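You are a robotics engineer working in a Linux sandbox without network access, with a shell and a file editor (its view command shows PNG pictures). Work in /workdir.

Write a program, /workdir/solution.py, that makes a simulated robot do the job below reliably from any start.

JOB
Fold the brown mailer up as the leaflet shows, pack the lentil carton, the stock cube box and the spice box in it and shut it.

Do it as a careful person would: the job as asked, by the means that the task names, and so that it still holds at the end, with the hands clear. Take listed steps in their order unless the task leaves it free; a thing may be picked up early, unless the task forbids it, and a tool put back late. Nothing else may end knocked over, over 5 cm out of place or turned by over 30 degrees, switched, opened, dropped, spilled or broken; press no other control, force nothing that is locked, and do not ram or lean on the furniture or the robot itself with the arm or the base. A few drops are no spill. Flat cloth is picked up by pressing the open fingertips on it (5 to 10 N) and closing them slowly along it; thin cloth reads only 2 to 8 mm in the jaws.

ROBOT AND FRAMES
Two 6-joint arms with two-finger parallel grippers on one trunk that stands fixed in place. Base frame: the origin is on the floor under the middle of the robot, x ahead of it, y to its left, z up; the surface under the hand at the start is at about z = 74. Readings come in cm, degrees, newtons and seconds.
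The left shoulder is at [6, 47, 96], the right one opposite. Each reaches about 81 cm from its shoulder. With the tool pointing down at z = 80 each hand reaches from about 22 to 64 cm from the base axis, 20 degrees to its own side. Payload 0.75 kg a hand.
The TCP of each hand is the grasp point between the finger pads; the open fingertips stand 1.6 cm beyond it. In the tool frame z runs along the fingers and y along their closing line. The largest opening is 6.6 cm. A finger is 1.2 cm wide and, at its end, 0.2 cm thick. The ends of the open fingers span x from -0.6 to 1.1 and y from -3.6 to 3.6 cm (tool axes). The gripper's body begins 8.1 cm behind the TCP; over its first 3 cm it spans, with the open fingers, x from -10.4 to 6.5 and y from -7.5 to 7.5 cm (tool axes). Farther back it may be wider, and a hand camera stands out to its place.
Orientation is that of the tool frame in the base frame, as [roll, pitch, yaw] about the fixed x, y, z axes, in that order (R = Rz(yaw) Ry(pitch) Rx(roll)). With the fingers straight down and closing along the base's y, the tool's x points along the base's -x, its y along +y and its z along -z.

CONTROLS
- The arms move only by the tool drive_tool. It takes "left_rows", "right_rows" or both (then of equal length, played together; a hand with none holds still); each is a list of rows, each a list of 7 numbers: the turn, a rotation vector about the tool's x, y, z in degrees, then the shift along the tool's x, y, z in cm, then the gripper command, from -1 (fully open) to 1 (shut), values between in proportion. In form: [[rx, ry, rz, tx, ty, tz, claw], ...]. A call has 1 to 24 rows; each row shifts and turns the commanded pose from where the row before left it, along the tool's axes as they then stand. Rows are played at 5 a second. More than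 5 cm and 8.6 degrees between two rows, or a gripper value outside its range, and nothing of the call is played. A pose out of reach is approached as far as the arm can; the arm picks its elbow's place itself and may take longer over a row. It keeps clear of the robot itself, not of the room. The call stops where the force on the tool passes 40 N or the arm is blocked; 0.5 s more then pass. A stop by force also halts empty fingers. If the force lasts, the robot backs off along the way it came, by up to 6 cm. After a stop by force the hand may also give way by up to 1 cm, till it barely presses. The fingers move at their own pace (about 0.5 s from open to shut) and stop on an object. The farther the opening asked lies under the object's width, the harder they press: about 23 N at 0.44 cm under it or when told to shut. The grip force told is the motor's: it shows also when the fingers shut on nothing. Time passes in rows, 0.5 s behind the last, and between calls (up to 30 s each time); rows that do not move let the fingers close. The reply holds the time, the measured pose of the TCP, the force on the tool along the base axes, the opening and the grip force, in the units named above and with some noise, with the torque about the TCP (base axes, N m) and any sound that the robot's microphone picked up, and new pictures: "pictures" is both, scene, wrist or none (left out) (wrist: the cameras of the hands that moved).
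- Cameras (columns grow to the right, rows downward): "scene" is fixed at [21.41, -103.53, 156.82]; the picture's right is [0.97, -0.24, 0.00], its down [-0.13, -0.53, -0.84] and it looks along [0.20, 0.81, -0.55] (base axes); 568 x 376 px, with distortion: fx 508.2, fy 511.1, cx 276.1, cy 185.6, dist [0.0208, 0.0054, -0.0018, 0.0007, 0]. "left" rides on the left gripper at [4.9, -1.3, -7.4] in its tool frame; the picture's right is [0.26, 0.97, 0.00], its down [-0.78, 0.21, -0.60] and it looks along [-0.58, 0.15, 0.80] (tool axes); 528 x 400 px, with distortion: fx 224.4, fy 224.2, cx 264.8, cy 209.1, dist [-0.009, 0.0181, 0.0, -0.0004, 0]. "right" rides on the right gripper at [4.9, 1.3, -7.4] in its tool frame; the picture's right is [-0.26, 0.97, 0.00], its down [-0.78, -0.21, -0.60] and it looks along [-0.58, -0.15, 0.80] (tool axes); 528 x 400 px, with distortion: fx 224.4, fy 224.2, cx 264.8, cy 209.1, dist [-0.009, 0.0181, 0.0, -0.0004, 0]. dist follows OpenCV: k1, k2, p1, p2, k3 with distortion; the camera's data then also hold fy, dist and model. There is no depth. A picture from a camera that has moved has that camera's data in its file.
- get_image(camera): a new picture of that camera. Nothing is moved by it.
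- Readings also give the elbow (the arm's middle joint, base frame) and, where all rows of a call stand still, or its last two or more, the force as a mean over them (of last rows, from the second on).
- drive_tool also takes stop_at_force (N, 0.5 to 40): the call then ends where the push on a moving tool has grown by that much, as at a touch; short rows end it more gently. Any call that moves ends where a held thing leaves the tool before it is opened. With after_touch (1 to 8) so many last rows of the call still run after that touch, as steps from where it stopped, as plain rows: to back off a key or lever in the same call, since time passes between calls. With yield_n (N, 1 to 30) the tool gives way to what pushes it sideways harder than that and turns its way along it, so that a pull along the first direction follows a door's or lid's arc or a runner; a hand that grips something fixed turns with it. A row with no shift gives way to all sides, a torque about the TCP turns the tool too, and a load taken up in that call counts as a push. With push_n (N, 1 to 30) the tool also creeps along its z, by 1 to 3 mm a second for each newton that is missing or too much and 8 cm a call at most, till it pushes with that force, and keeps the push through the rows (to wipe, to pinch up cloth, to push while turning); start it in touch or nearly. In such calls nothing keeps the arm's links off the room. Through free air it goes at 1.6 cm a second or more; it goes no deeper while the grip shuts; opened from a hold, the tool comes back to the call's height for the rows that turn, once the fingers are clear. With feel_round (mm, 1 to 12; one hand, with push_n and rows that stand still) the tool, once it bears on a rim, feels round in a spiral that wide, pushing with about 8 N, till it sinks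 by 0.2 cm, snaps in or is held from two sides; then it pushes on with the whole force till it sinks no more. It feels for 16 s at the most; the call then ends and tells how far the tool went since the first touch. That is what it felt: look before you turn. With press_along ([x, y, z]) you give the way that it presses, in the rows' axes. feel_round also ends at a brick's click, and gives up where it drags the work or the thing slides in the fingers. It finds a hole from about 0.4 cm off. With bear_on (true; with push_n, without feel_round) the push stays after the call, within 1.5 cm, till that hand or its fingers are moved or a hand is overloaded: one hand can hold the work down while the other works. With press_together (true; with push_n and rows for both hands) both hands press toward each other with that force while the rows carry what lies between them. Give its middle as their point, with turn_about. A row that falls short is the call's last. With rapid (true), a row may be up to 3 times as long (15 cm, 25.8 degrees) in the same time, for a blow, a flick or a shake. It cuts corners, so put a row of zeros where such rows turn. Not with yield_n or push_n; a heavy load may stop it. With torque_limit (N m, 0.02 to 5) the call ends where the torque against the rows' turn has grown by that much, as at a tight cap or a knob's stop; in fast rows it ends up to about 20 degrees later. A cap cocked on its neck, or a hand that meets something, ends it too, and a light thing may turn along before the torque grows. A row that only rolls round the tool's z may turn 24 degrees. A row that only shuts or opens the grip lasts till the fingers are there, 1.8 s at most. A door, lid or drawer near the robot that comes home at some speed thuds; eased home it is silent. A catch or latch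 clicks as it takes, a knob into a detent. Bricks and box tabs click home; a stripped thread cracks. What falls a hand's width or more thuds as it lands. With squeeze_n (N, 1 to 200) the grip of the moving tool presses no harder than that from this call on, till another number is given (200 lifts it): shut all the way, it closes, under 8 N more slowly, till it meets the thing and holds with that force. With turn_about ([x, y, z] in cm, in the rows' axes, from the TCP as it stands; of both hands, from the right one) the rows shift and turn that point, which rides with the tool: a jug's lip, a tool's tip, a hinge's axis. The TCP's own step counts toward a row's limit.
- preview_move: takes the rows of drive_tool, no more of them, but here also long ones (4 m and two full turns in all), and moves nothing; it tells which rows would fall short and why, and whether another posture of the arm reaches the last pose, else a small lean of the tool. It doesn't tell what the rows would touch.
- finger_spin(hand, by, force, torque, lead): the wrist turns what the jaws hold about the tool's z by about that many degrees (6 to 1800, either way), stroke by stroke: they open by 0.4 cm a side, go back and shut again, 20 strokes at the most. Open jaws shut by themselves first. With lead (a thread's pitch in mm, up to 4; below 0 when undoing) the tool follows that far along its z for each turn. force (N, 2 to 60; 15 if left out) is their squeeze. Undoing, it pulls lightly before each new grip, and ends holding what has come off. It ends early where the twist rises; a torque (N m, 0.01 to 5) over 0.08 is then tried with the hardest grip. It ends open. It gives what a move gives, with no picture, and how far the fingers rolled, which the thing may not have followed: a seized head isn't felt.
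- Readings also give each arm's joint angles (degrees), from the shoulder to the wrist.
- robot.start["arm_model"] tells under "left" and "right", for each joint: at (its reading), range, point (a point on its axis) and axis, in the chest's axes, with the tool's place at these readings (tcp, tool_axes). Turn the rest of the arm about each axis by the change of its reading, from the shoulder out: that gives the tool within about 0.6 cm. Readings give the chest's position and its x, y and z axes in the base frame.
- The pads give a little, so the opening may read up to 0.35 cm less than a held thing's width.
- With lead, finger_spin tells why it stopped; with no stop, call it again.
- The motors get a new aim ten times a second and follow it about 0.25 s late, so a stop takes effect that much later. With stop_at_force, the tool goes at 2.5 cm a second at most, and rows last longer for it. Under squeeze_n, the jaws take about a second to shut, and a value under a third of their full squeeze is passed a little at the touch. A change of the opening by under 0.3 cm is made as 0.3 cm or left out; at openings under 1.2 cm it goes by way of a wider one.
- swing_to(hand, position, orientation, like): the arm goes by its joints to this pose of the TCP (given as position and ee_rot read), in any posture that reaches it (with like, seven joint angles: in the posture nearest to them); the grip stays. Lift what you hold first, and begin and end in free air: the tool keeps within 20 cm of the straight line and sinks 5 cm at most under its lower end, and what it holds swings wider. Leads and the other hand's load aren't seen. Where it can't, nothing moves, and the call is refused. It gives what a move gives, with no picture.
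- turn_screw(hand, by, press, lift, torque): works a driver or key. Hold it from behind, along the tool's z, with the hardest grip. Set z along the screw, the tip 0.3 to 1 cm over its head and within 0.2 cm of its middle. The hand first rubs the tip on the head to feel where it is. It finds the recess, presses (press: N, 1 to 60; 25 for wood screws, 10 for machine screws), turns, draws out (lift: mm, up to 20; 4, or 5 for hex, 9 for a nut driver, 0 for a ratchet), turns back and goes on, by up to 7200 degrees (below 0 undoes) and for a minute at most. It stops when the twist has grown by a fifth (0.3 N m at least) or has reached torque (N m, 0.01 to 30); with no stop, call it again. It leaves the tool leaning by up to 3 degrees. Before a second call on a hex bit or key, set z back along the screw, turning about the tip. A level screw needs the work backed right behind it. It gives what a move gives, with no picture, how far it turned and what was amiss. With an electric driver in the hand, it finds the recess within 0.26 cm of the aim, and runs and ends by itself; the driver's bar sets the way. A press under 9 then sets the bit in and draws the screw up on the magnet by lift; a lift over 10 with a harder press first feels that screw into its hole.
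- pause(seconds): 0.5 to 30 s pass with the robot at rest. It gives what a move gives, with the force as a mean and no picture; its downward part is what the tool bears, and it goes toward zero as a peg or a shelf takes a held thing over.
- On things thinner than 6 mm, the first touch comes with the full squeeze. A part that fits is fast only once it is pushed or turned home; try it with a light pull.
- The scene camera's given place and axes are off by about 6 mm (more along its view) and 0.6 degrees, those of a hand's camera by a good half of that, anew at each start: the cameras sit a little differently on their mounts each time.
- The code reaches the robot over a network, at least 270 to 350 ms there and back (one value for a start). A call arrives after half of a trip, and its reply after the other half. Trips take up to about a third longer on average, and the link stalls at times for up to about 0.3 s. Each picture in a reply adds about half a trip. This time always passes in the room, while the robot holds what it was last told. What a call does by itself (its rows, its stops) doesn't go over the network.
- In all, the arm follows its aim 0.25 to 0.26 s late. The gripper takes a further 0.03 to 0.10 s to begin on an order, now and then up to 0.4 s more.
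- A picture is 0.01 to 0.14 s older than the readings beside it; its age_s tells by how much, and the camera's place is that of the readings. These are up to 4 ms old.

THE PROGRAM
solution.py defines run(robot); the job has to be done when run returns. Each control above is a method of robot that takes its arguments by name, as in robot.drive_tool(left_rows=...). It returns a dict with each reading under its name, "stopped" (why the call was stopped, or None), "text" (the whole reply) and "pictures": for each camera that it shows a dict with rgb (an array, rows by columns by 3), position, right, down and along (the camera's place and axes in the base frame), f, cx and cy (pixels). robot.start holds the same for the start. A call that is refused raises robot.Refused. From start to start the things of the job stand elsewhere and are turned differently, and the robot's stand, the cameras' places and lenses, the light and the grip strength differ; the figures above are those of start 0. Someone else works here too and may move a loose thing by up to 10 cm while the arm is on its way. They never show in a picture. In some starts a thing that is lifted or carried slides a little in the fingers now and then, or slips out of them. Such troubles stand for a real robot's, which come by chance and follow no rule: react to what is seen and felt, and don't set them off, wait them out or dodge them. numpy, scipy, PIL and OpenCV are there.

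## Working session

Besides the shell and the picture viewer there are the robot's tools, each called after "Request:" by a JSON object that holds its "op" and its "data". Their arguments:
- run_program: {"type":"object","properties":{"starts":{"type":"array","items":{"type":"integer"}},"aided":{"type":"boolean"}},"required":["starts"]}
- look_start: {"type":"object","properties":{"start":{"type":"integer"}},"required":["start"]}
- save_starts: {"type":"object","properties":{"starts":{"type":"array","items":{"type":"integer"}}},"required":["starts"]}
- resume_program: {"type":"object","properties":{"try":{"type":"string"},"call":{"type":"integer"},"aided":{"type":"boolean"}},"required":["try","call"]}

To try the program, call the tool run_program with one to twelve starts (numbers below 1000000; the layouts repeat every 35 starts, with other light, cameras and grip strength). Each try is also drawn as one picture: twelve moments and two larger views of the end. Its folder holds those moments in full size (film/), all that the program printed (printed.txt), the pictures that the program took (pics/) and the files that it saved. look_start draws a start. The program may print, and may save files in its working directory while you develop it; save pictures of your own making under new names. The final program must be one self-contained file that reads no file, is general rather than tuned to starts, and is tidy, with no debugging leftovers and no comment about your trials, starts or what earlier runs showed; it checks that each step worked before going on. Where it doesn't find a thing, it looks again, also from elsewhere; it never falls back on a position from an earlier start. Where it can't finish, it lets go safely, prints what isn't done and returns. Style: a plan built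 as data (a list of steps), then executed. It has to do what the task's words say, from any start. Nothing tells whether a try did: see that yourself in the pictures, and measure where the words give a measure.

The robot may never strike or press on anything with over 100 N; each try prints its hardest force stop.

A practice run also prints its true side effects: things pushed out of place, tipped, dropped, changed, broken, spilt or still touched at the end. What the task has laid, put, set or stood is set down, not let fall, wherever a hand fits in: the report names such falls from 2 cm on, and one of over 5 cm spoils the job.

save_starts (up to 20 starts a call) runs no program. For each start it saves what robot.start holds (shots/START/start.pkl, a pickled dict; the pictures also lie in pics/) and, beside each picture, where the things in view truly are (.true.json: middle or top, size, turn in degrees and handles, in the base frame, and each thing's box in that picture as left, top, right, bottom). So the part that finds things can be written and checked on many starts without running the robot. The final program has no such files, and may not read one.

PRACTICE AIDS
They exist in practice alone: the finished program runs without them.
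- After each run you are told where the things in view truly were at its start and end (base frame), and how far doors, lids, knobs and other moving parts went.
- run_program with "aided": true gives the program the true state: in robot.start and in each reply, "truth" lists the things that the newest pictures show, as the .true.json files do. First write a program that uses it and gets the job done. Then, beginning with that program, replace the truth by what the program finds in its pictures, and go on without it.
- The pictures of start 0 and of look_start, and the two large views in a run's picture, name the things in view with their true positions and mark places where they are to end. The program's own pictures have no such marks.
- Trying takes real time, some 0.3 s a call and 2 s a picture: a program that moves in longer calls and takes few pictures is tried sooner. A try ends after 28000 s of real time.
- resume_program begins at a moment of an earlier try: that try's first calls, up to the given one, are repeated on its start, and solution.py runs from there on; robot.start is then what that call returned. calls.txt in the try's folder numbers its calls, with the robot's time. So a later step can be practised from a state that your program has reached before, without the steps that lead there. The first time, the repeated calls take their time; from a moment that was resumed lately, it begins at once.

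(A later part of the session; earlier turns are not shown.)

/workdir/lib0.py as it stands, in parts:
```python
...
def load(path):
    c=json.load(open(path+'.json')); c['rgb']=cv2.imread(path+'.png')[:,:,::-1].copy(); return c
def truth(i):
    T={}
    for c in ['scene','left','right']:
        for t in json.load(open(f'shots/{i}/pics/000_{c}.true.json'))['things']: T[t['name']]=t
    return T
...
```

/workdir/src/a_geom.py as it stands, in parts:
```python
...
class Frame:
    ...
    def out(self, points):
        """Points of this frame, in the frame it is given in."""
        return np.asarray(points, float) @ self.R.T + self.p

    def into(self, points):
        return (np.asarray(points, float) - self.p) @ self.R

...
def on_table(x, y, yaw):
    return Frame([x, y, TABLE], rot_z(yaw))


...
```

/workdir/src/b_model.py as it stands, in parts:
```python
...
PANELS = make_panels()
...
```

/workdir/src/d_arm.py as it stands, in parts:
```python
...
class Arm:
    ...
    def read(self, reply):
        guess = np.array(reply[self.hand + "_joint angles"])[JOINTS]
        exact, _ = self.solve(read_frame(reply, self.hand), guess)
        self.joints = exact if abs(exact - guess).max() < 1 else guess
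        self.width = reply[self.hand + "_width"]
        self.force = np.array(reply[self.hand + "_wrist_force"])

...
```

```bash
cd /workdir && cat src/e_cell.py src/f_find.py src/dev.py exp.py
```

```text
# ---------------------------------------------------------------- moving and looking

class Goal:
    """Where the fingertips are to be, how far open, how fast they go there (cm a row) and their push (N)."""

    def __init__(self, tip, opening=None, pace=2.5, push=(0, 0, 0)):
        self.tip, self.opening, self.pace, self.push = tip, opening, pace, np.asarray(push, float)


class Cell:
    """The robot, with its estimates of its own errors and of where the mailer is."""

    def __init__(self, robot):
        self.robot = robot
        self.reply = robot.start
        self.arms = {hand: Arm(hand, robot.start) for hand in HANDS}
        self.scene = given_frame(robot.start["pictures"]["scene"])
        self.box = None
        self.angles = {}
        self.views = []

    def take(self, reply):
        if "left_position" in reply:
            self.reply = reply
            for arm in self.arms.values():
                arm.read(reply)
        return reply

    def picture(self, camera, reply=None):
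        data = (reply or self.take(self.robot.get_image(camera=camera)))["pictures"][camera]
        if camera == "scene":
            return Picture(data, self.scene)
        arm = self.arms[camera]
        return Picture(data, arm.true_tool(arm.joints) @ arm.mount, camera, arm.joints)

    def planned_tip(self, hand):
        arm = self.arms[hand]
        return arm.true_tool(arm.aim) @ TIP

    def sample_paths(self, paths):
        """One (tip, opening, push) a row for each hand; the hands pass their n-th goals together."""
        rows = {hand: [] for hand in paths}
        last = {hand: (self.planned_tip(hand), self.arms[hand].opening, self.arms[hand].push) for hand in paths}
        for index in range(max(map(len, paths.values()))):
            goals = {hand: path[min(index, len(path) - 1)] for hand, path in paths.items()}
            count = 1
            for hand, goal in goals.items():
                tip, _, push = last[hand]
                swing = np.linalg.norm(rotvec(tip.R.T @ goal.tip.R)) / min(7.0, 2 + 3 * goal.pace)
                travel = np.linalg.norm(goal.tip.p - tip.p) / goal.pace
                count = max(count, int(np.ceil(max(travel, swing, np.linalg.norm(goal.push - push) / 3) - 1e-6)))
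            for hand, goal in goals.items():
                tip, opening, push = last[hand]
                last[hand] = (goal.tip, opening if goal.opening is None else goal.opening, goal.push)
                rows[hand] += [(tip.toward(goal.tip, share), last[hand][1], push + share * (goal.push - push))
                               for share in np.arange(1, count + 1) / count]
        return rows

    def play(self, commands, **options):
        """Sends the hands through these commanded (frame, opening) pairs; returns why it stopped, if it did."""
        for first in range(0, len(next(iter(commands.values()))), 24):
            rows = {}
            for hand, frames in commands.items():
                arm, rows[hand + "_rows"] = self.arms[hand], []
                for frame, opening in frames[first:first + 24]:
                    step = arm.command.inverse() @ frame
                    spin = rotvec(step.R)
                    share = min(1, 8.5 / max(np.linalg.norm(spin), 1e-9), 4.9 / max(np.linalg.norm(step.p), 1e-9))
                    row = np.r_[share * spin, share * step.p, np.clip(1 - 2 * opening / WIDEST, -1, 1)]
                    rows[hand + "_rows"].append([float(v) for v in row])
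                    arm.command, arm.opening = arm.command.nudged(np.r_[row[3:6], row[:3]]), opening
            reply = self.take(self.robot.drive_tool(pictures="none", **rows, **options))
            if reply["stopped"] or "out of reach" in reply["text"]:
                for hand in commands:
                    arm = self.arms[hand]
                    arm.command, arm.aim = read_frame(reply, hand), arm.joints
                    arm.lag, arm.push = np.zeros(6), np.zeros(3)
                return reply["stopped"] or "out of reach"
        return None

    def move(self, settle=0, **given):
        """Moves through a list of goals for each hand named, leading each joint by its friction."""
        paths = {hand: given.pop(hand) for hand in HANDS if hand in given}
        commands, ends = {}, {}
        for hand, rows in self.sample_paths(paths).items():
            arm, commands[hand] = self.arms[hand], []
            joints, lag = arm.aim, arm.lag
            for tip, opening, push in rows:
                new, miss = arm.joints_for(tip, joints)
                if miss > 0.5:
                    raise Failed(f"the {hand} hand cannot reach {np.round(tip.p, 1)}")
                joints, lag = new, np.clip(lag + 8 * (new - joints), -FRICTION_LAG, FRICTION_LAG)
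                commands[hand].append((arm.command_for(joints, lag, push), opening))
            ends[hand] = (joints, lag, push)
        for hand, end in ends.items():
            self.arms[hand].aim, self.arms[hand].lag, self.arms[hand].push = end
        stopped = self.play(commands, **given)
        if settle and not stopped:
            self.settle(paths, settle)
        return stopped

    def settle(self, hands, tolerance):
        """Pushes the joints that friction has left short of their aim."""
        for _ in range(5):
            commands = {}
            for hand in hands:
                arm = self.arms[hand]
                if np.linalg.norm(arm.tip.p - self.planned_tip(hand).p) > tolerance:
                    short = arm.aim - arm.joints
                    leading = np.sign(short) * arm.lag > 0.6 * FRICTION_LAG
                    pushed = np.where(leading, arm.lag + short, 0.75 * np.sign(short) * FRICTION_LAG)
                    arm.lag = np.clip(np.where(abs(short) > 0.04, pushed, arm.lag), -FRICTION_LAG - 1, FRICTION_LAG + 1)
                    commands[hand] = [(arm.command_for(arm.aim, arm.lag, arm.push), arm.opening)]
            if not commands or self.play(commands):
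                return


def tool_axes(pointing, camera_side):
    """The tool's axes with the fingers pointing that way and the hand camera toward that side."""
    z = unit(pointing)
    y = unit(np.cross(z, camera_side))
    return np.array([np.cross(y, z), y, z]).T


def posture(heading, lean=0.0, roll=0.0):
    """Fingers leaning by `lean` toward `heading` with the camera behind them, then rolled about themselves."""
    return rot_z(heading) @ rot_y(-lean) @ np.diag([-1.0, 1, -1]) @ rot_z(roll)


MIRROR = np.diag([1.0, -1, 1])


def sided(hand, p, R):
    """A pose written for the right hand, or its mirror image for the left."""
    return Frame(p, R) if hand == "right" else Frame(MIRROR @ np.asarray(p, float), MIRROR @ R @ MIRROR)


# ---------------------------------------------------------------- finding the blank, and calibrating on it

def top_view(picture, z, step):
    """The pixels of a grid on a level plane, with which of them the picture shows."""
    x, y = np.meshgrid(np.arange(5, 80, step), np.arange(-50, 50, step), indexing="ij")
    grid = np.stack([x, y, np.full_like(x, z)], axis=-1)
    pixels = picture.project(grid)
    return grid, pixels, picture.inside(pixels) & (picture.sample(picture.free, pixels) > 0.99)


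def find_blank(pictures):
    """The place of the flat blank that best matches the brown in these pictures, and how well it does."""
    step, evidence = 0.5, 0
    for picture in pictures:
        grid, pixels, shown = top_view(picture, TABLE + CARD, step)
        brown = (picture.sample(picture.warmth, pixels) - picture.cool) / (picture.warm - picture.cool)
        brown[(abs(picture.sample(picture.green, pixels)) > 0.09) | (brown > 2.2)] = 0
        evidence = evidence + shown * np.clip(2 * brown - 1, -1, 1)
    evidence = np.pad(np.clip(evidence, -1, 1), 64).astype(np.float32)
    x, y = np.meshgrid(*[np.arange(-64, 65) * step] * 2, indexing="ij")
    best = (-1, None)
    for yaw in np.arange(-60, 61, 2.0):
        flat = np.stack([x, y, 0 * x], axis=-1) @ rot_z(yaw)
        card = np.any([in_panel(name, flat) for name in PANELS], axis=0).astype(np.uint8)
        rim = cv2.dilate(card, np.ones((9, 9), np.uint8)) - card
        match = cv2.matchTemplate(evidence, card.astype(np.float32) - rim, cv2.TM_CCORR) / (card.sum() + rim.sum())
        index = np.unravel_index(match.argmax(), match.shape)
        if match[index] > best[0]:
            best = (match[index], on_table(*grid[index][:2], yaw))
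    return best[1], best[0]


def fit_camera(picture, box, angles, spread, reaches):
    """Moves the picture's frame till the mailer's edges fit; returns the fit's information and its size."""
    start, change = picture.frame, np.zeros(6)
    for reach in reaches:
        _, flat, seen, normal = measure_skyline(picture, box, angles, reach)
        points = box.out(flat)

        def gaps(x):
            return ((picture.project(points, start.nudged(x)) - seen) * normal).sum(axis=1)
        for _ in range(3):
            weight = 1 / (1 + (gaps(change) / (0.25 * reach)) ** 2)
            change, information = least_squares(lambda x: np.r_[gaps(x) * weight, x / spread], change, 1)
        picture.frame = start.nudged(change)
    return information, int((abs(gaps(change)) < 0.7).sum())


def add_view(cell, picture, rough):
    """Keeps a picture of the flat blank for the calibration, if enough of its outline fits."""
    spread = vec(0.8, 0.8, 0.8, 2.5, 2.5, 2.5) if rough else vec(0.4, 0.4, 0.4, 1, 1, 1)
    information, count = fit_camera(picture, cell.box, {}, spread, (24, 16, 10, 6, 3, 3) if rough else (10, 6, 3, 3))
    if count >= 50:
        floor = np.diag(vec(0.05, 0.05, 0.05, 0.15, 0.15, 0.15) ** 2) * (1 if picture.hand else 0.05)
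        weight = np.linalg.cholesky(np.linalg.inv(np.linalg.inv(information) + floor)).T
        cell.views.append((picture.hand, picture.joints, cell.box.inverse() @ picture.frame, weight))
    return count >= 50


def calibrate(cell):
    """Fits both arms' errors, the scene camera and the blank's place to all views of the flat blank."""
    scene = given_frame(cell.robot.start["pictures"]["scene"])
    spread = np.r_[np.tile([1.0, 1.0, 1.2, 2.5, 2.0, 2.5, 0.3, 0.3, 0.3, 0.06, 0.06, 0.12], 2),
                   [0.5, 0.5, 0.8, 0.4, 0.4, 0.4], [20, 20, 40]]
    start = cell.box

    def unpack(x):
        return {"left": x[:12], "right": x[12:24]}, scene.nudged(x[24:30]), start.nudged([*x[30:32], 0, 0, 0, x[32]])

    def misfits(x):
        errors, scene_frame, box = unpack(x)
        result = []
        for hand, joints, seen, weight in cell.views:
            arm = cell.arms.get(hand)
            camera = arm.true_tool(joints, errors[hand]) @ arm.mount if hand else scene_frame
            gap = (box @ seen).inverse() @ camera
            result.append(weight @ np.r_[gap.p, rotvec(gap.R)])
        return np.array(result)

    x, trust = np.zeros(33), np.ones((len(cell.views), 1))
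    for _ in range(4):
        x, _ = least_squares(lambda x: np.r_[(misfits(x) * trust).ravel(), x / spread], x, 1)
        sizes = np.linalg.norm(misfits(x), axis=1, keepdims=True)
        trust = 1 / np.sqrt(1 + (sizes / 6) ** 2)
    errors, cell.scene, cell.box = unpack(x)
    for hand, arm in cell.arms.items():
        arm.errors = errors[hand]
    return sizes.ravel()


LOOKOUTS = [((-2, -17, 19), (50, -5, 0)), ((0, -15, 9), (90, 0, 0)), ((-1, -12, 9), (90, 35, 70)),
            ((-4, -8, 9), (10, 20, 0)), ((2, -10, 9), (70, 35, -60))]


def survey(cell):
    """Finds the blank and learns each arm's errors from several views of it."""
    start = cell.robot.start
    for hand, arm in cell.arms.items():
        arm.mount, share = fit_mount(cell.picture(hand, start), arm.mount, arm.width)
        if share < 0.5:
            raise Failed(f"the {hand} camera does not show its fingers")
    pictures = [cell.picture(camera, start) for camera in ("scene", *HANDS)]
    cell.box, match = find_blank(pictures)
    for picture in pictures:
        add_view(cell, picture, True)
    calibrate(cell)
    for number, (p, angles) in enumerate(LOOKOUTS):
        centre = on_table(min(cell.box.p[0], 34), cell.box.p[1] / 2, 0)
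        cell.move(**{hand: [Goal(centre @ sided(hand, p, posture(*angles)), WIDEST, 4)] for hand in HANDS})
        for hand in HANDS:
            add_view(cell, cell.picture(hand), number < 2)
        sizes = calibrate(cell)
    return match, sizes


# ================= dev harness
import pickle, traceback
np.set_printoptions(linewidth=200, suppress=True, precision=2)
LOG = []
SHORT = {'front wall':'F','back wall':'B','lid':'lid','tuck flap':'flap'}
for _h in HANDS:
    for _a,_b in (('front ear','fe'),('back ear','be'),('outer wall','o'),('wall top','t'),('inner wall','i'),('lid wing','w')): SHORT[_h+' '+_a]=_h[0].upper()+_b
def truth_of(reply):
    T={t['name']:t for t in reply.get('truth',[])}
    return T
def show(cell, tag, cams=('scene',)):
    T={}
    for c in cams:
        r=cell.take(cell.robot.get_image(camera=c)); T.update(truth_of(r))
        pic=cell.picture(c,r)
        LOG.append(dict(tag=tag,cam=c,data=r['pictures'][c],frame=(pic.frame.p,pic.frame.R),box=(cell.box.p,cell.box.R),truth=truth_of(r),angles=dict(cell.angles),tips={h:(a.tip.p,a.tip.R,a.width) for h,a in cell.arms.items()}))
    m=T.get('brown mailer')
    s=' '.join(f"{v}={T['brown mailer '+k]['now']:.0f}" for k,v in SHORT.items() if 'brown mailer '+k in T and abs(T['brown mailer '+k]['now'])>=1)
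    print(f"[{tag}]", (f"box {m['centre']} {m['yaw']+90:.0f} t{m['tilt']}" if m else ''), s)
    return T
def where(cell, tag='', hands=HANDS):
    print('  ',tag,' | '.join(f"{h[0]} {cell.box.into(cell.arms[h].tip.p)} e{cell.box.R.T@(cell.arms[h].tip.p-cell.planned_tip(h).p)} w{cell.arms[h].width} F{cell.arms[h].force.round(0)}" for h in hands), cell.reply['stopped'] or '')
def save_state(cell,name):
    pickle.dump(dict(box=(cell.box.p,cell.box.R),scene=(cell.scene.p,cell.scene.R),angles=cell.angles,extra=getattr(cell,'extra',None),arms={h:dict(errors=a.errors,mount=(a.mount.p,a.mount.R),command=(a.command.p,a.command.R),aim=a.aim,lag=a.lag,opening=a.opening,push=a.push) for h,a in cell.arms.items()}),open(f'state_{name}.pkl','wb'))
def run(robot):
    cell=Cell(robot)
    try: experiment(cell)
    except Exception: print(traceback.format_exc()[-900:])
    pickle.dump(LOG,open('log.pkl','wb'))
def at(cell,hand,p,angles,opening=None,pace=2.5,finger=0,w=None,push=(0,0,0)):
    R=posture(*angles) if len(np.shape(angles))==1 else angles
    p=np.array(p,float)-R[:,1]*finger*(opening if w is None else w or 0)/2 if finger else np.array(p,float)
    return Goal(cell.box@sided(hand,p,R),opening,pace,cell.box.R@sided(hand,push,R).p)
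def load_state(cell,path):
    s=pickle.load(open(path,'rb')); cell.box=Frame(*s['box']); cell.scene=Frame(*s['scene']); cell.angles=s['angles']; cell.extra=s['extra']
    for h,d in s['arms'].items():
        a=cell.arms[h]; a.errors=d['errors']; a.mount=Frame(*d['mount']); a.command=Frame(*d['command']); a.aim=d['aim']; a.lag=d['lag']; a.opening=d['opening']; a.push=d['push']
def experiment(cell):
    survey(cell)
    L=lambda *a,**k:at(cell,'left',*a,**k); R=lambda *a,**k:at(cell,'right',*a,**k)
    H=(90,20,0)
    cell.move(right=[R((0,-6,1.2),H,6.6)],settle=0.1)
    cell.move(right=[R((0,-6,0.5),H,pace=0.3),R((0,-6,0.5),H,push=(0,0,-14))]); where(cell,'hold',['right'])
    lean=48
    A=(90,lean,90); f=1 if posture(*A)[2,1]<0 else -1
    G=lambda y,z,**k:L((0,y,z),A,6.6,finger=f,**k)
    def wh(t):
        a=cell.arms['left']; print('  ',lean,t,cell.box.into(a.tip.out([0,-f*3.3,0])),a.force)
    cell.move(left=[G(-23,6),G(-23,0.8)],settle=0.1)
    cell.move(left=[G(-22.8,0.1,pace=0.3),G(-22.8,0.1,push=(0,0,-3))]); wh('down')
    for F in (2,4,6,8,10):
        cell.move(left=[G(-21.8,0.1,pace=0.2,push=(0,F,-3))]); wh(F)
        if cell.box.into(cell.arms['left'].tip.out([0,-f*3.3,0]))[1]<21.1: break
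    show(cell,lean,('left',))
    cell.move(left=[G(-20,0.5,pace=0.3),G(-19.5,2,pace=0.5),G(-18,5,pace=0.5)]); show(cell,'up',('left','scene'))
    cell.move(left=[G(-18,2,pace=0.5),G(-24,2,pace=1)]); show(cell,'out',('scene',))
    B=(90,50,90)
    cell.move(left=[L((0,-24,0.6),B,0)],settle=0.2)
    cell.move(left=[L((0,-19,0.6),B,pace=1),L((0,-15,2.5),B,pace=1)]);show(cell,'in',('scene',))
    for a in (60,90,120,150):
        B=(90,50,90)
        arc=lambda a,r=4.5:(0,-9.82-r*cosd(a)-0.3*sind(a),0.15+r*sind(a)-0.3*cosd(a))
        cell.move(left=[L(arc(t),B,pace=1) for t in np.linspace(35,a,5)]); where(cell,a,['left']); show(cell,a)
        cell.move(left=[L(arc(t),B,pace=1) for t in np.linspace(a,20,5)]); show(cell,'rel')
    cell.robot.pause(seconds=20); show(cell,'later')
```

```bash
cd /workdir && ls runs runs/010_start0 runs/010_start0/film; cat runs/010_start0/printed.txt | tail -40; cat mont.py; cat lib0.py | head -60
```

```text
runs:
003_start4
004_start0
005_start0
006_start0
007_start0
008_start0
009_start0
010_start0

runs/010_start0:
calls.txt
film
film.png
log.pkl
pics
printed.txt
solution.py

runs/010_start0/film:
00_0s.png
01_12s.png
02_27s.png
03_41s.png
04_54s.png
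05_59s.png
06_69s.png
07_75s.png
08_81s.png
09_89s.png
10_114s.png
11_115s.png
   hold r [ 0.23 -5.92  0.46] e[ 0.23  0.08 -0.04] w6.59 F[-3. -2.  9.] 
   48 down [ 0.1  22.61  0.15] [-5.6  4.3  6.5]
   48 2 [ 0.37 22.26  0.15] [-4.3  6.1  3.2]
   48 4 [ 0.4  21.92  0.17] [-5.   8.7  5.4]
   48 6 [ 0.41 21.9   0.18] [-1.5 10.   3.9]
   48 8 [ 0.41 21.89  0.18] [-1.  11.2  3.8]
   48 10 [ 0.26 21.82  0.18] [-2.1 13.5  4.3]
[48] box [33.6, -3.5, 74.1] -3 t0 
[up] box [33.8, -3.8, 74.1] -3 t0 Lt=-1 Li=15
[out] box [33.8, -3.8, 74.1] -3 t0 Lt=-1 Li=15
[in] box [34.5, -5.2, 74.1] -4 t0 Lo=13 Lt=12 Li=38
   60 l [ 0.85 13.22  4.07] e[0.85 0.89 0.17] w0.0 F[-4. 11.  1.] 
[60] box [34.6, -5.2, 74.1] -4 t0 Lo=39 Lt=4 Li=22
[rel] box [34.6, -5.2, 74.1] -4 t0 Lo=26 Lt=4 Li=23
   90 l [ 0.47 10.43  4.53] e[ 0.47  0.31 -0.12] w0.0 F[-4.  6.  4.] 
[90] box [34.6, -5.2, 74.1] -4 t0 Lo=65 Lt=1 Li=17
[rel] box [34.6, -5.2, 74.1] -4 t0 Lo=32 Lt=1 Li=17
   120 l [0.39 7.91 4.32] e[0.39 0.08 0.12] w0.0 F[-4.  7.  4.] 
[120] box [34.6, -5.2, 74.1] -4 t0 Lo=96 Lt=1 Li=17
[rel] box [34.6, -5.2, 74.1] -4 t0 Lo=48 Lt=1 Li=17
   150 l [0.51 6.14 2.98] e[0.51 0.06 0.32] w0.0 F[-4.  5.  6.] 
[150] box [34.6, -5.2, 74.1] -4 t0 Lo=130 Lt=1 Li=17
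[rel] box [34.6, -5.2, 74.1] -4 t0 Lo=67 Lt=1 Li=17
[later] box [34.5, -5.1, 74.1] -4 t0 Lo=67 Lt=1 Li=17
import sys, cv2, numpy as np
def mont(files, out, cols=2, scale=1.0, labels=None):
    ims=[cv2.imread(f) if isinstance(f,str) else f for f in files]
    ims=[cv2.resize(i,None,fx=scale,fy=scale,interpolation=cv2.INTER_CUBIC if scale>1 else cv2.INTER_AREA) for i in ims]
    h=max(i.shape[0] for i in ims); w=max(i.shape[1] for i in ims)
    rows=(len(ims)+cols-1)//cols
    M=np.zeros((rows*h,cols*w,3),np.uint8)
    for k,i in enumerate(ims):
        r,c=divmod(k,cols); M[r*h:r*h+i.shape[0],c*w:c*w+i.shape[1]]=i
        lab=labels[k] if labels else (files[k].split('/')[-1] if isinstance(files[k],str) else '')
        cv2.putText(M,str(lab),(c*w+3,r*h+14),0,0.45,(0,0,0),3); cv2.putText(M,str(lab),(c*w+3,r*h+14),0,0.45,(0,255,255),1)
    cv2.imwrite(out,M)
if __name__=='__main__':
    mont(sys.argv[4:],sys.argv[1],int(sys.argv[2]),float(sys.argv[3]))
import numpy as np, cv2, pickle, json
from scipy.spatial.transform import Rotation as Rot
def RPY(r): return Rot.from_euler('xyz',r,degrees=True).as_matrix()
def Rz(a): return Rot.from_euler('z',a,degrees=True).as_matrix()
def Ry(a): return Rot.from_euler('y',a,degrees=True).as_matrix()
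def Rx(a): return Rot.from_euler('x',a,degrees=True).as_matrix()
DOWN=np.diag([-1.,1,-1])
def camR(c):
    R=np.array([c['right'],c['down'],c['along']],float).T
    u,s,vt=np.linalg.svd(R); return u@vt
def proj(c,P,R=None,p=None):
    R=camR(c) if R is None else R; p=np.array(c['position']) if p is None else p
    Q=(np.asarray(P,float)-p)@R
    x=Q[...,0]/Q[...,2]; y=Q[...,1]/Q[...,2]; k1,k2,p1,p2,k3=c['dist']; r2=x*x+y*y
    d=1+k1*r2+k2*r2*r2
    return np.stack([c['f']*(x*d+2*p1*x*y+p2*(r2+2*x*x))+c['cx'], c['fy']*(y*d+p1*(r2+2*y*y)+2*p2*x*y)+c['cy']],-1)
def ray(c,uv):
    K=np.array([[c['f'],0,c['cx']],[0,c['fy'],c['cy']],[0,0,1]])
    n=cv2.undistortPoints(np.array(uv,float).reshape(-1,1,2),K,np.array(c['dist'],float)).reshape(-1,2)
    return np.c_[n,np.ones(len(n))]
def onplane(c,uv,z):
    d=ray(c,uv)@camR(c).T; p=np.array(c['position']); return p+d*((z-p[2])/d[:,2])[:,None]
def load(path):
    c=json.load(open(path+'.json')); c['rgb']=cv2.imread(path+'.png')[:,:,::-1].copy(); return c
def truth(i):
    T={}
    for c in ['scene','left','right']:
        for t in json.load(open(f'shots/{i}/pics/000_{c}.true.json'))['things']: T[t['name']]=t
    return T
def rv(v): return Rot.from_rotvec(v).as_matrix()
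def logR(R): return Rot.from_matrix(R).as_rotvec()
class Kin:
    def __init__(s,m,chest=np.array([0,0,96.])):
        k=[0,1,3,4,5,6]
        s.at=np.array(m['at'])[k]; s.rng=np.array(m['range'])[k]; s.pt=np.array(m['point'])[k]+chest
        s.ax=np.array(m['axis'])[k]; s.ax/=np.linalg.norm(s.ax,axis=1)[:,None]
        s.tcp=np.array(m['tcp'])+chest; u,_,vt=np.linalg.svd(np.array(m['tool_axes']).T); s.R0=u@vt
    def fk(s,q,full=False):
        R=np.eye(3); t=np.zeros(3); P=[];A=[]
        for a,p,d in zip(s.ax,s.pt,np.radians(q-s.at)):
            P.append(R@p+t); A.append(R@a); r=cv2.Rodrigues(a*d)[0]; t=t+R@(p-r@p); R=R@r
        p=R@s.tcp+t
        return (p,R@s.R0,np.array(P),np.array(A)) if full else (p,R@s.R0)
    def ik(s,p,R,q=None):
        q=s.at.copy() if q is None else np.array(q,float)
        for i in range(80):
            p1,R1,P,A=s.fk(q,True); e=np.r_[p-p1,20*cv2.Rodrigues(R@R1.T)[0].ravel()]
            if np.linalg.norm(e)<0.01: break
            J=np.r_[np.cross(A,p1-P).T,20*A.T]
            dq=np.degrees(np.linalg.solve(J.T@J+1.0*np.eye(6),J.T@e)); dq*=min(1,15/np.abs(dq).max())
            q=np.clip(q+dq,s.rng[:,0],s.rng[:,1])
        return q,np.linalg.norm(e)
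```

View /workdir/start0/pics/000_scene.png

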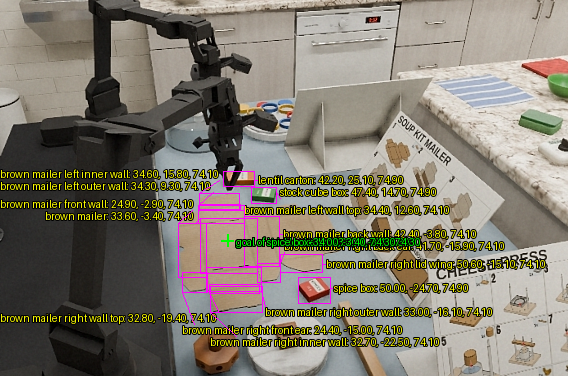

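View /workdir/runs/010_start0/film.png

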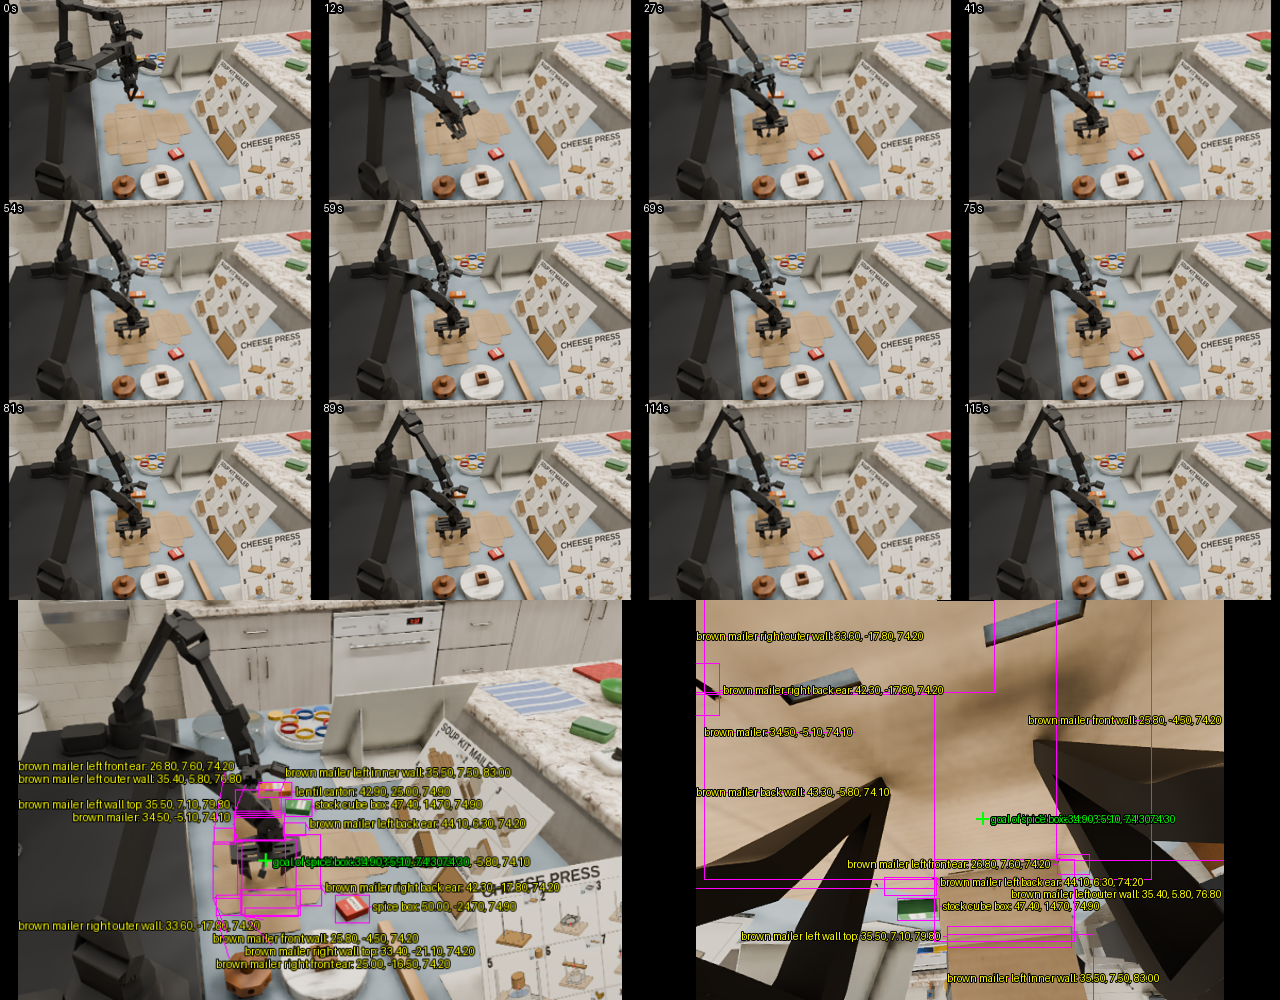

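```bash
cd /workdir && python3 -c "
import json
t=json.load(open('shots/0/pics/000_scene.true.json'))
for th in t['things']:
    if 'mailer' in th['name'] or 'box' in th['name'] or 'carton' in th['name']: print(th)
print([k for k in t if k!='things'])
" | cut -c1-600; ls v | head -80
```

```text
{'name': 'brown mailer', 'centre': [33.6, -3.4, 74.1], 'size': [19.6, 11.8, 0.3], 'yaw': -93.0, 'tilt': 0, 'foot_top_z': [74.0, 74.3], 'box': [200, 218, 257, 273]}
{'name': 'lentil carton', 'centre': [42.2, 25.1, 74.9], 'size': [5.0, 9.0, 1.8], 'yaw': -101.0, 'tilt': 0, 'foot_top_z': [74.0, 75.8], 'box': [223, 171, 254, 186]}
{'name': 'brown mailer inside', 'top': [34.0, -3.4, 74.3], 'size': [15.2, 9.1], 'yaw': -93.0}
{'name': 'stock cube box', 'centre': [47.4, 14.7, 74.9], 'size': [4.5, 6.5, 1.8], 'yaw': -113.0, 'tilt': 0, 'foot_top_z': [74.0, 75.8], 'box': [251, 187, 276, 203]}
{'name': 'spice box', 'centre': [50.0, -24.7, 74.9], 'size': [4.5, 5.5, 1.8], 'yaw': -76.0, 'tilt': 0, 'foot_top_z': [74.0, 75.8], 'box': [298, 277, 330, 303]}
{'name': 'brown mailer right outer wall', 'centre': [33.0, -16.1, 74.1], 'moves': 'turns', 'axis': [-1.0, 0.05, 0.0], 'pivot': [33.1, -13.2, 74.1], 'now': -0.0, 'shut_open': [90.0, 0.0], 'box': [206, 267, 261, 291]}
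{'name': 'brown mailer right wall top', 'centre': [32.8, -19.4, 74.1], 'moves': 'turns', 'axis': [-1.0, 0.05, 0.0], 'pivot': [32.8, -19.0, 74.1], 'now': 0.0, 'shut_open': [90.0, 0.0], 'box': [209, 284, 259, 293]}
{'name': 'brown mailer right back ear', 'centre': [41.7, -15.9, 74.1], 'handles': [[41.2, -18.0, 74.1]], 'moves': 'turns', 'axis': [-1.0, 0.05, 0.0], 'pivot': [42.0, -13.3, 74.1], 'now': 0.0, 'shut_open': [90.0, 0.0], 'box': [257, 263, 280, 282]}
{'name': 'brown mailer back wall', 'centre': [42.4, -3.8, 74.1], 'moves': 'turns', 'axis': [-0.05, -1.0, 0.0], 'pivot': [39.5, -3.7, 74.1], 'now': -0.0, 'shut_open': [90.0, 0.0], 'box': [244, 216, 279, 266]}
{'name': 'brown mailer right front ear', 'centre': [24.4, -15.0, 74.1], 'handles': [[24.6, -17.1, 74.1]], 'moves': 'turns', 'axis': [-1.0, 0.05, 0.0], 'pivot': [24.3, -12.4, 74.1], 'now': -0.0, 'shut_open': [90.0, 0.0], 'box': [182, 272, 207, 292]}
{'name': 'brown mailer front wall', 'centre': [24.9, -2.9, 74.1], 'moves': 'turns', 'axis': [0.05, 1.0, 0.0], 'pivot': [27.7, -3.1, 74.1], 'now': 0.0, 'shut_open': [90.0, 0.0], 'box': [178, 223, 206, 277]}
{'name': 'brown mailer right inner wall', 'centre': [32.7, -22.5, 74.1], 'handles': [[32.5, -24.6, 74.1]], 'moves': 'turns', 'axis': [-1.0, 0.05, 0.0], 'pivot': [32.8, -19.7, 74.1], 'now': 0.0, 'shut_open': [90.0, 0.0], 'box': [210, 286, 262, 312]}
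{'name': 'brown mailer left wall top', 'centre': [34.4, 12.6, 74.1], 'moves': 'turns', 'axis': [1.0, -0.05, 0.0], 'pivot': [34.4, 12.2, 74.1], 'now': 0.0, 'shut_open': [90.0, 0.0], 'box': [199, 204, 240, 210]}
{'name': 'brown mailer left outer wall', 'centre': [34.3, 9.3, 74.1], 'moves': 'turns', 'axis': [1.0, -0.05, 0.0], 'pivot': [34.1, 6.4, 74.1], 'now': -0.0, 'shut_open': [90.0, 0.0], 'box': [198, 205, 244, 223]}
{'name': 'brown mailer left inner wall', 'centre': [34.6, 15.8, 74.1], 'handles': [[34.7, 17.8, 74.1]], 'moves': 'turns', 'axis': [1.0, -0.05, 0.0], 'pivot': [34.5, 12.9, 74.1], 'now': 0.0, 'shut_open': [90.0, 0.0], 'box': [199, 193, 239, 209]}
{'name': 'brown mailer right lid wing', 'centre': [50.6, -15.1, 74.1], 'handles': [[51.8, -17.1, 74.1]], 'moves': 'turns', 'axis': [-1.0, 0.05, 0.0], 'pivot': [50.4, -13.0, 74.1], 'now': 0.0, 'shut_open': [90.0, 0.0], 'box': [280, 254, 322, 272]}
['time_s']
a.png
b.png
c.png
```

```bash
cd /workdir && cat > lay.py <<'E'
import numpy as np, cv2, glob
from lib0 import truth
exec(open('src/a_geom.py').read()+open('src/b_model.py').read())
S=7
def px(p): return np.round(np.c_[(45-p[:,1])*S,(45-p[:,0])*S]).astype(np.int32)
im=np.full((65*S,90*S,3),255,np.uint8); im2=np.full((65*S,90*S,3),255,np.uint8)
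for n,p in PANELS.items(): cv2.polylines(im,[px(np.array(p[3]))],True,(0,0,0),1)
for i in range(35):
    T=truth(i); m=T['brown mailer']; B=on_table(*m['centre'][:2],m['yaw']+90)
    row=f"{i}: box {m['centre'][0]:.0f},{m['centre'][1]:.0f},{m['yaw']+90:.0f}"
    for n,c in (('lentil carton',(0,120,255)),('stock cube box',(0,160,0)),('spice box',(0,0,220))):
        t=T[n]; F=on_table(*t['centre'][:2],t['yaw']); a,b=t['size'][0]/2,t['size'][1]/2
        P=F.out([[a,b,0],[-a,b,0],[-a,-b,0],[a,-b,0]])
        cv2.polylines(im,[px(B.into(P))],True,c,1)
        cv2.polylines(im2,[px(P-(30,0,0))],True,c,1)
        row+=f" | {t['centre'][0]:.0f},{t['centre'][1]:.0f},{t['yaw']+90:.0f}"
    cv2.polylines(im2,[px(B.out([[0,0,0],[28,0,0]])-(30,0,0))],True,(100,100,100),1)
    print(row,end='   ' if i%2==0 else '\n')
cv2.imwrite('v/a.png',np.hstack([im,im2]))
E
python3 lay.py
```

```text
0: box 34,-3,-3 | 42,25,-11 | 47,15,-23 | 50,-25,14   1: box 31,-2,22 | 44,28,1 | 53,22,2 | 54,-16,-36
2: box 29,-0,18 | 53,27,-8 | 59,17,17 | 57,-25,6   3: box 36,-8,24 | 42,26,30 | 47,18,-1 | 54,-24,7
4: box 33,5,-19 | 49,28,-6 | 52,17,14 | 42,-19,-20   5: box 29,-3,15 | 49,31,-6 | 55,21,3 | 55,-13,33
6: box 30,1,16 | 42,24,-23 | 52,22,4 | 59,-8,10   7: box 31,7,-19 | 50,28,-16 | 53,19,-2 | 63,-10,-8
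8: box 37,-6,8 | 52,29,-19 | 50,15,19 | 55,-25,13   9: box 34,-4,9 | 41,28,33 | 47,18,35 | 55,-20,35
10: box 34,0,-5 | 39,27,23 | 51,20,-21 | 51,-30,17   11: box 33,0,-22 | 39,28,34 | 55,18,22 | 50,-24,-34
12: box 34,-8,8 | 41,31,4 | 55,14,23 | 59,-24,-1   13: box 30,-3,24 | 40,29,-2 | 62,11,14 | 48,-25,20
14: box 31,-5,1 | 48,31,-18 | 53,22,-11 | 52,-26,12   15: box 33,-7,28 | 42,31,37 | 42,18,-9 | 57,-23,15
16: box 29,-2,-18 | 48,29,-6 | 61,17,19 | 56,-24,11   17: box 29,2,-10 | 48,27,13 | 54,17,-4 | 56,-20,5
18: box 30,-5,25 | 42,26,0 | 51,20,-2 | 50,-14,-2   19: box 31,-2,-10 | 39,33,-7 | 47,21,-21 | 52,-24,-27
20: box 33,-6,7 | 50,29,-16 | 50,18,-9 | 51,-26,-4   21: box 30,-0,-3 | 41,32,17 | 46,22,30 | 49,-26,11
22: box 35,-4,9 | 50,31,-29 | 52,21,-16 | 52,-25,-12   23: box 34,-0,-8 | 47,31,-21 | 48,21,29 | 57,-25,21
24: box 33,-8,21 | 49,31,7 | 52,15,28 | 56,-24,-5   25: box 35,-2,26 | 52,31,29 | 55,21,3 | 56,-25,-6
26: box 35,4,-4 | 44,28,-21 | 54,23,-19 | 41,-23,-14   27: box 31,-1,11 | 46,29,-21 | 55,19,10 | 45,-20,22
28: box 33,7,-19 | 43,33,17 | 55,22,-20 | 61,-12,17   29: box 35,2,-5 | 43,32,-11 | 49,20,-24 | 56,-23,17
30: box 31,0,-23 | 42,26,-26 | 55,19,24 | 52,-24,-37   31: box 34,-4,-2 | 49,30,11 | 56,17,1 | 53,-26,-4
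32: box 33,-4,0 | 46,32,33 | 54,18,19 | 60,-19,29   33: box 34,-9,13 | 46,31,-15 | 61,12,8 | 49,-25,2
34: box 36,2,-9 | 42,32,-29 | 54,24,-1 | 58,-22,8   
```

View /workdir/v/a.png

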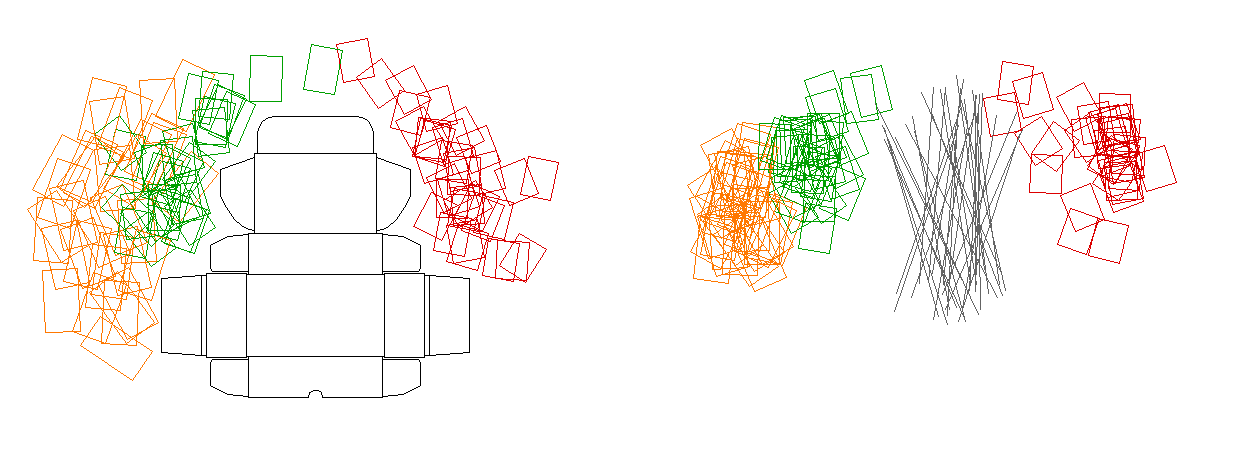

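```bash
cd /workdir && head -22 runs/010_start0/calls.txt | cut -c1-200; tail -2 runs/010_start0/calls.txt | cut -c1-200; python3 - <<'E'
import json
for i in (0,5):
    T={}
    for c in ['scene','left','right']:
        for t in json.load(open(f'/workdir/shots/{i}/pics/000_{c}.true.json'))['things']: T[t['name']]=t
    for n,t in T.items():
        if 'mailer' not in n: print(i,n,{k:v for k,v in t.items() if k not in('name','box')})
E
cat fing.py | head -40
```

```text
1 3.2 s drive_tool
2 3.6 s get_image
3 4.2 s get_image
4 6.6 s drive_tool
5 7.1 s get_image
6 7.7 s get_image
7 11.6 s drive_tool
8 12.1 s get_image
9 12.7 s get_image
10 15.3 s drive_tool
11 15.7 s get_image
12 16.4 s get_image
13 21.4 s drive_tool
14 21.7 s get_image
15 22.4 s get_image
16 25.4 s drive_tool
17 26.6 s drive_tool
18 27.6 s drive_tool
19 30.1 s drive_tool
20 35.6 s drive_tool
21 36.7 s drive_tool
22 37.8 s drive_tool
58 114.2 s pause
59 114.6 s get_image
0 lentil carton {'centre': [42.2, 25.1, 74.9], 'size': [5.0, 9.0, 1.8], 'yaw': -101.0, 'tilt': 0, 'foot_top_z': [74.0, 75.8]}
0 stock cube box {'centre': [47.4, 14.7, 74.9], 'size': [4.5, 6.5, 1.8], 'yaw': -113.0, 'tilt': 0, 'foot_top_z': [74.0, 75.8]}
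0 spice box {'centre': [50.0, -24.7, 74.9], 'size': [4.5, 5.5, 1.8], 'yaw': -76.0, 'tilt': 0, 'foot_top_z': [74.0, 75.8]}
5 lentil carton {'centre': [48.7, 30.6, 74.9], 'size': [5.0, 9.0, 1.8], 'yaw': -96.0, 'tilt': 0, 'foot_top_z': [74.0, 75.8]}
5 stock cube box {'centre': [54.7, 21.3, 74.9], 'size': [4.5, 6.5, 1.8], 'yaw': -87.0, 'tilt': 0, 'foot_top_z': [74.0, 75.8]}
5 spice box {'centre': [54.9, -13.3, 74.9], 'size': [4.5, 5.5, 1.8], 'yaw': -57.0, 'tilt': 0, 'foot_top_z': [74.0, 75.8]}
from lib0 import *
from scipy.optimize import least_squares
from scipy.ndimage import map_coordinates
def lines(m,w):
    # m: tip x1,x2,y,z ; outer edge end x,y (z=-2.2); inner edge end x,y (z=-2.6)
    out=[]
    for s in (-1,1):
        f=lambda x,y,z:np.array([x,s*(w/2+y),z])
        a=f(m[0],m[2]+m[8],m[3]); b=f(m[1],m[2],m[3]+m[9]); o=f(m[4],m[5],-2.2); i=f(m[6],m[7],-2.6); mid=f(0.3,0.5,-0.5)
        for p,q,n in((a,b,6),(a,o,10),(b,i,10)):
            t=np.linspace(.2,.8,n) if n==6 else np.linspace(.05,.95,n)
            for k in t: out.append((p+k*(q-p),q-p,mid))
    return [np.array(x) for x in zip(*out)]
def camtool(l,h):
    c=l['pictures'][h]; p=np.array(l[h+'_position']); R=RPY(l[h+'_ee_rot'])
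    return R.T@(c['position']-p), R.T@camR(c)
def meas(c,g,P,D,M,R,p,r):
    u=proj(c,P,R,p); t=proj(c,P+0.01*D,R,p)-u; n=np.c_[-t[:,1],t[:,0]]; n/=np.linalg.norm(n,axis=1)[:,None]
    n*=np.sign(((u-proj(c,M,R,p))*n).sum(1))[:,None]
    s=np.arange(-r,r+.01,.25); S=u[:,None]+n[:,None]*s[None,:,None]
    v=map_coordinates(g,[S[...,1],S[...,0]],order=1,mode='nearest'); d=v[:,6:]-v[:,:-6]; 
    sc=d/(v[:,:-6]+40); k=d.argmax(1)
    out=[];ok=[]
    for j in range(len(u)):
        i=k[j]+3; lo=v[j,max(i-10,0)]; hi=v[j,min(i+10,len(s)-1)]; seg=v[j,max(i-10,0):i+11]; m=(lo+hi)/2
        cr=np.nonzero((seg[:-1]<m)&(seg[1:]>=m))[0]
        if len(cr)==0 or hi-lo<50 or lo>90: out.append(u[j]);ok.append(0);continue
        e=cr[0]; out.append(u[j]+n[j]*(s[max(i-10,0)+e]+.25*(m-seg[e])/(seg[e+1]-seg[e]))); ok.append(1)
    return np.array(out),n,np.array(ok)
views=[]
for i in range(35):
    l=pickle.load(open(f'shots/{i}/start.pkl','rb'))
    for k,h in enumerate(('left','right')): views.append((2*i+k,l,h))
L=pickle.load(open('runs/005_start0/log.pkl','rb'))
for i in (2,3):
    for k,h in enumerate(('left','right')): views.append((k,L[i],h))
V=[(j,l['pictures'][h],l[h+'_width'],*camtool(l,h),l['pictures'][h]['rgb'].mean(2)) for j,l,h in views]
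for v in V[:6]: print(v[3].round(2),v[1]['f'],v[1]['rgb'].shape)
m=np.array([0.85,-0.2,0.0,1.4,1.8,1.5,-1.7,.4,0.05,0.]); X=np.zeros((70,6))
for it,r in enumerate([18,10,6,4,4]):
```

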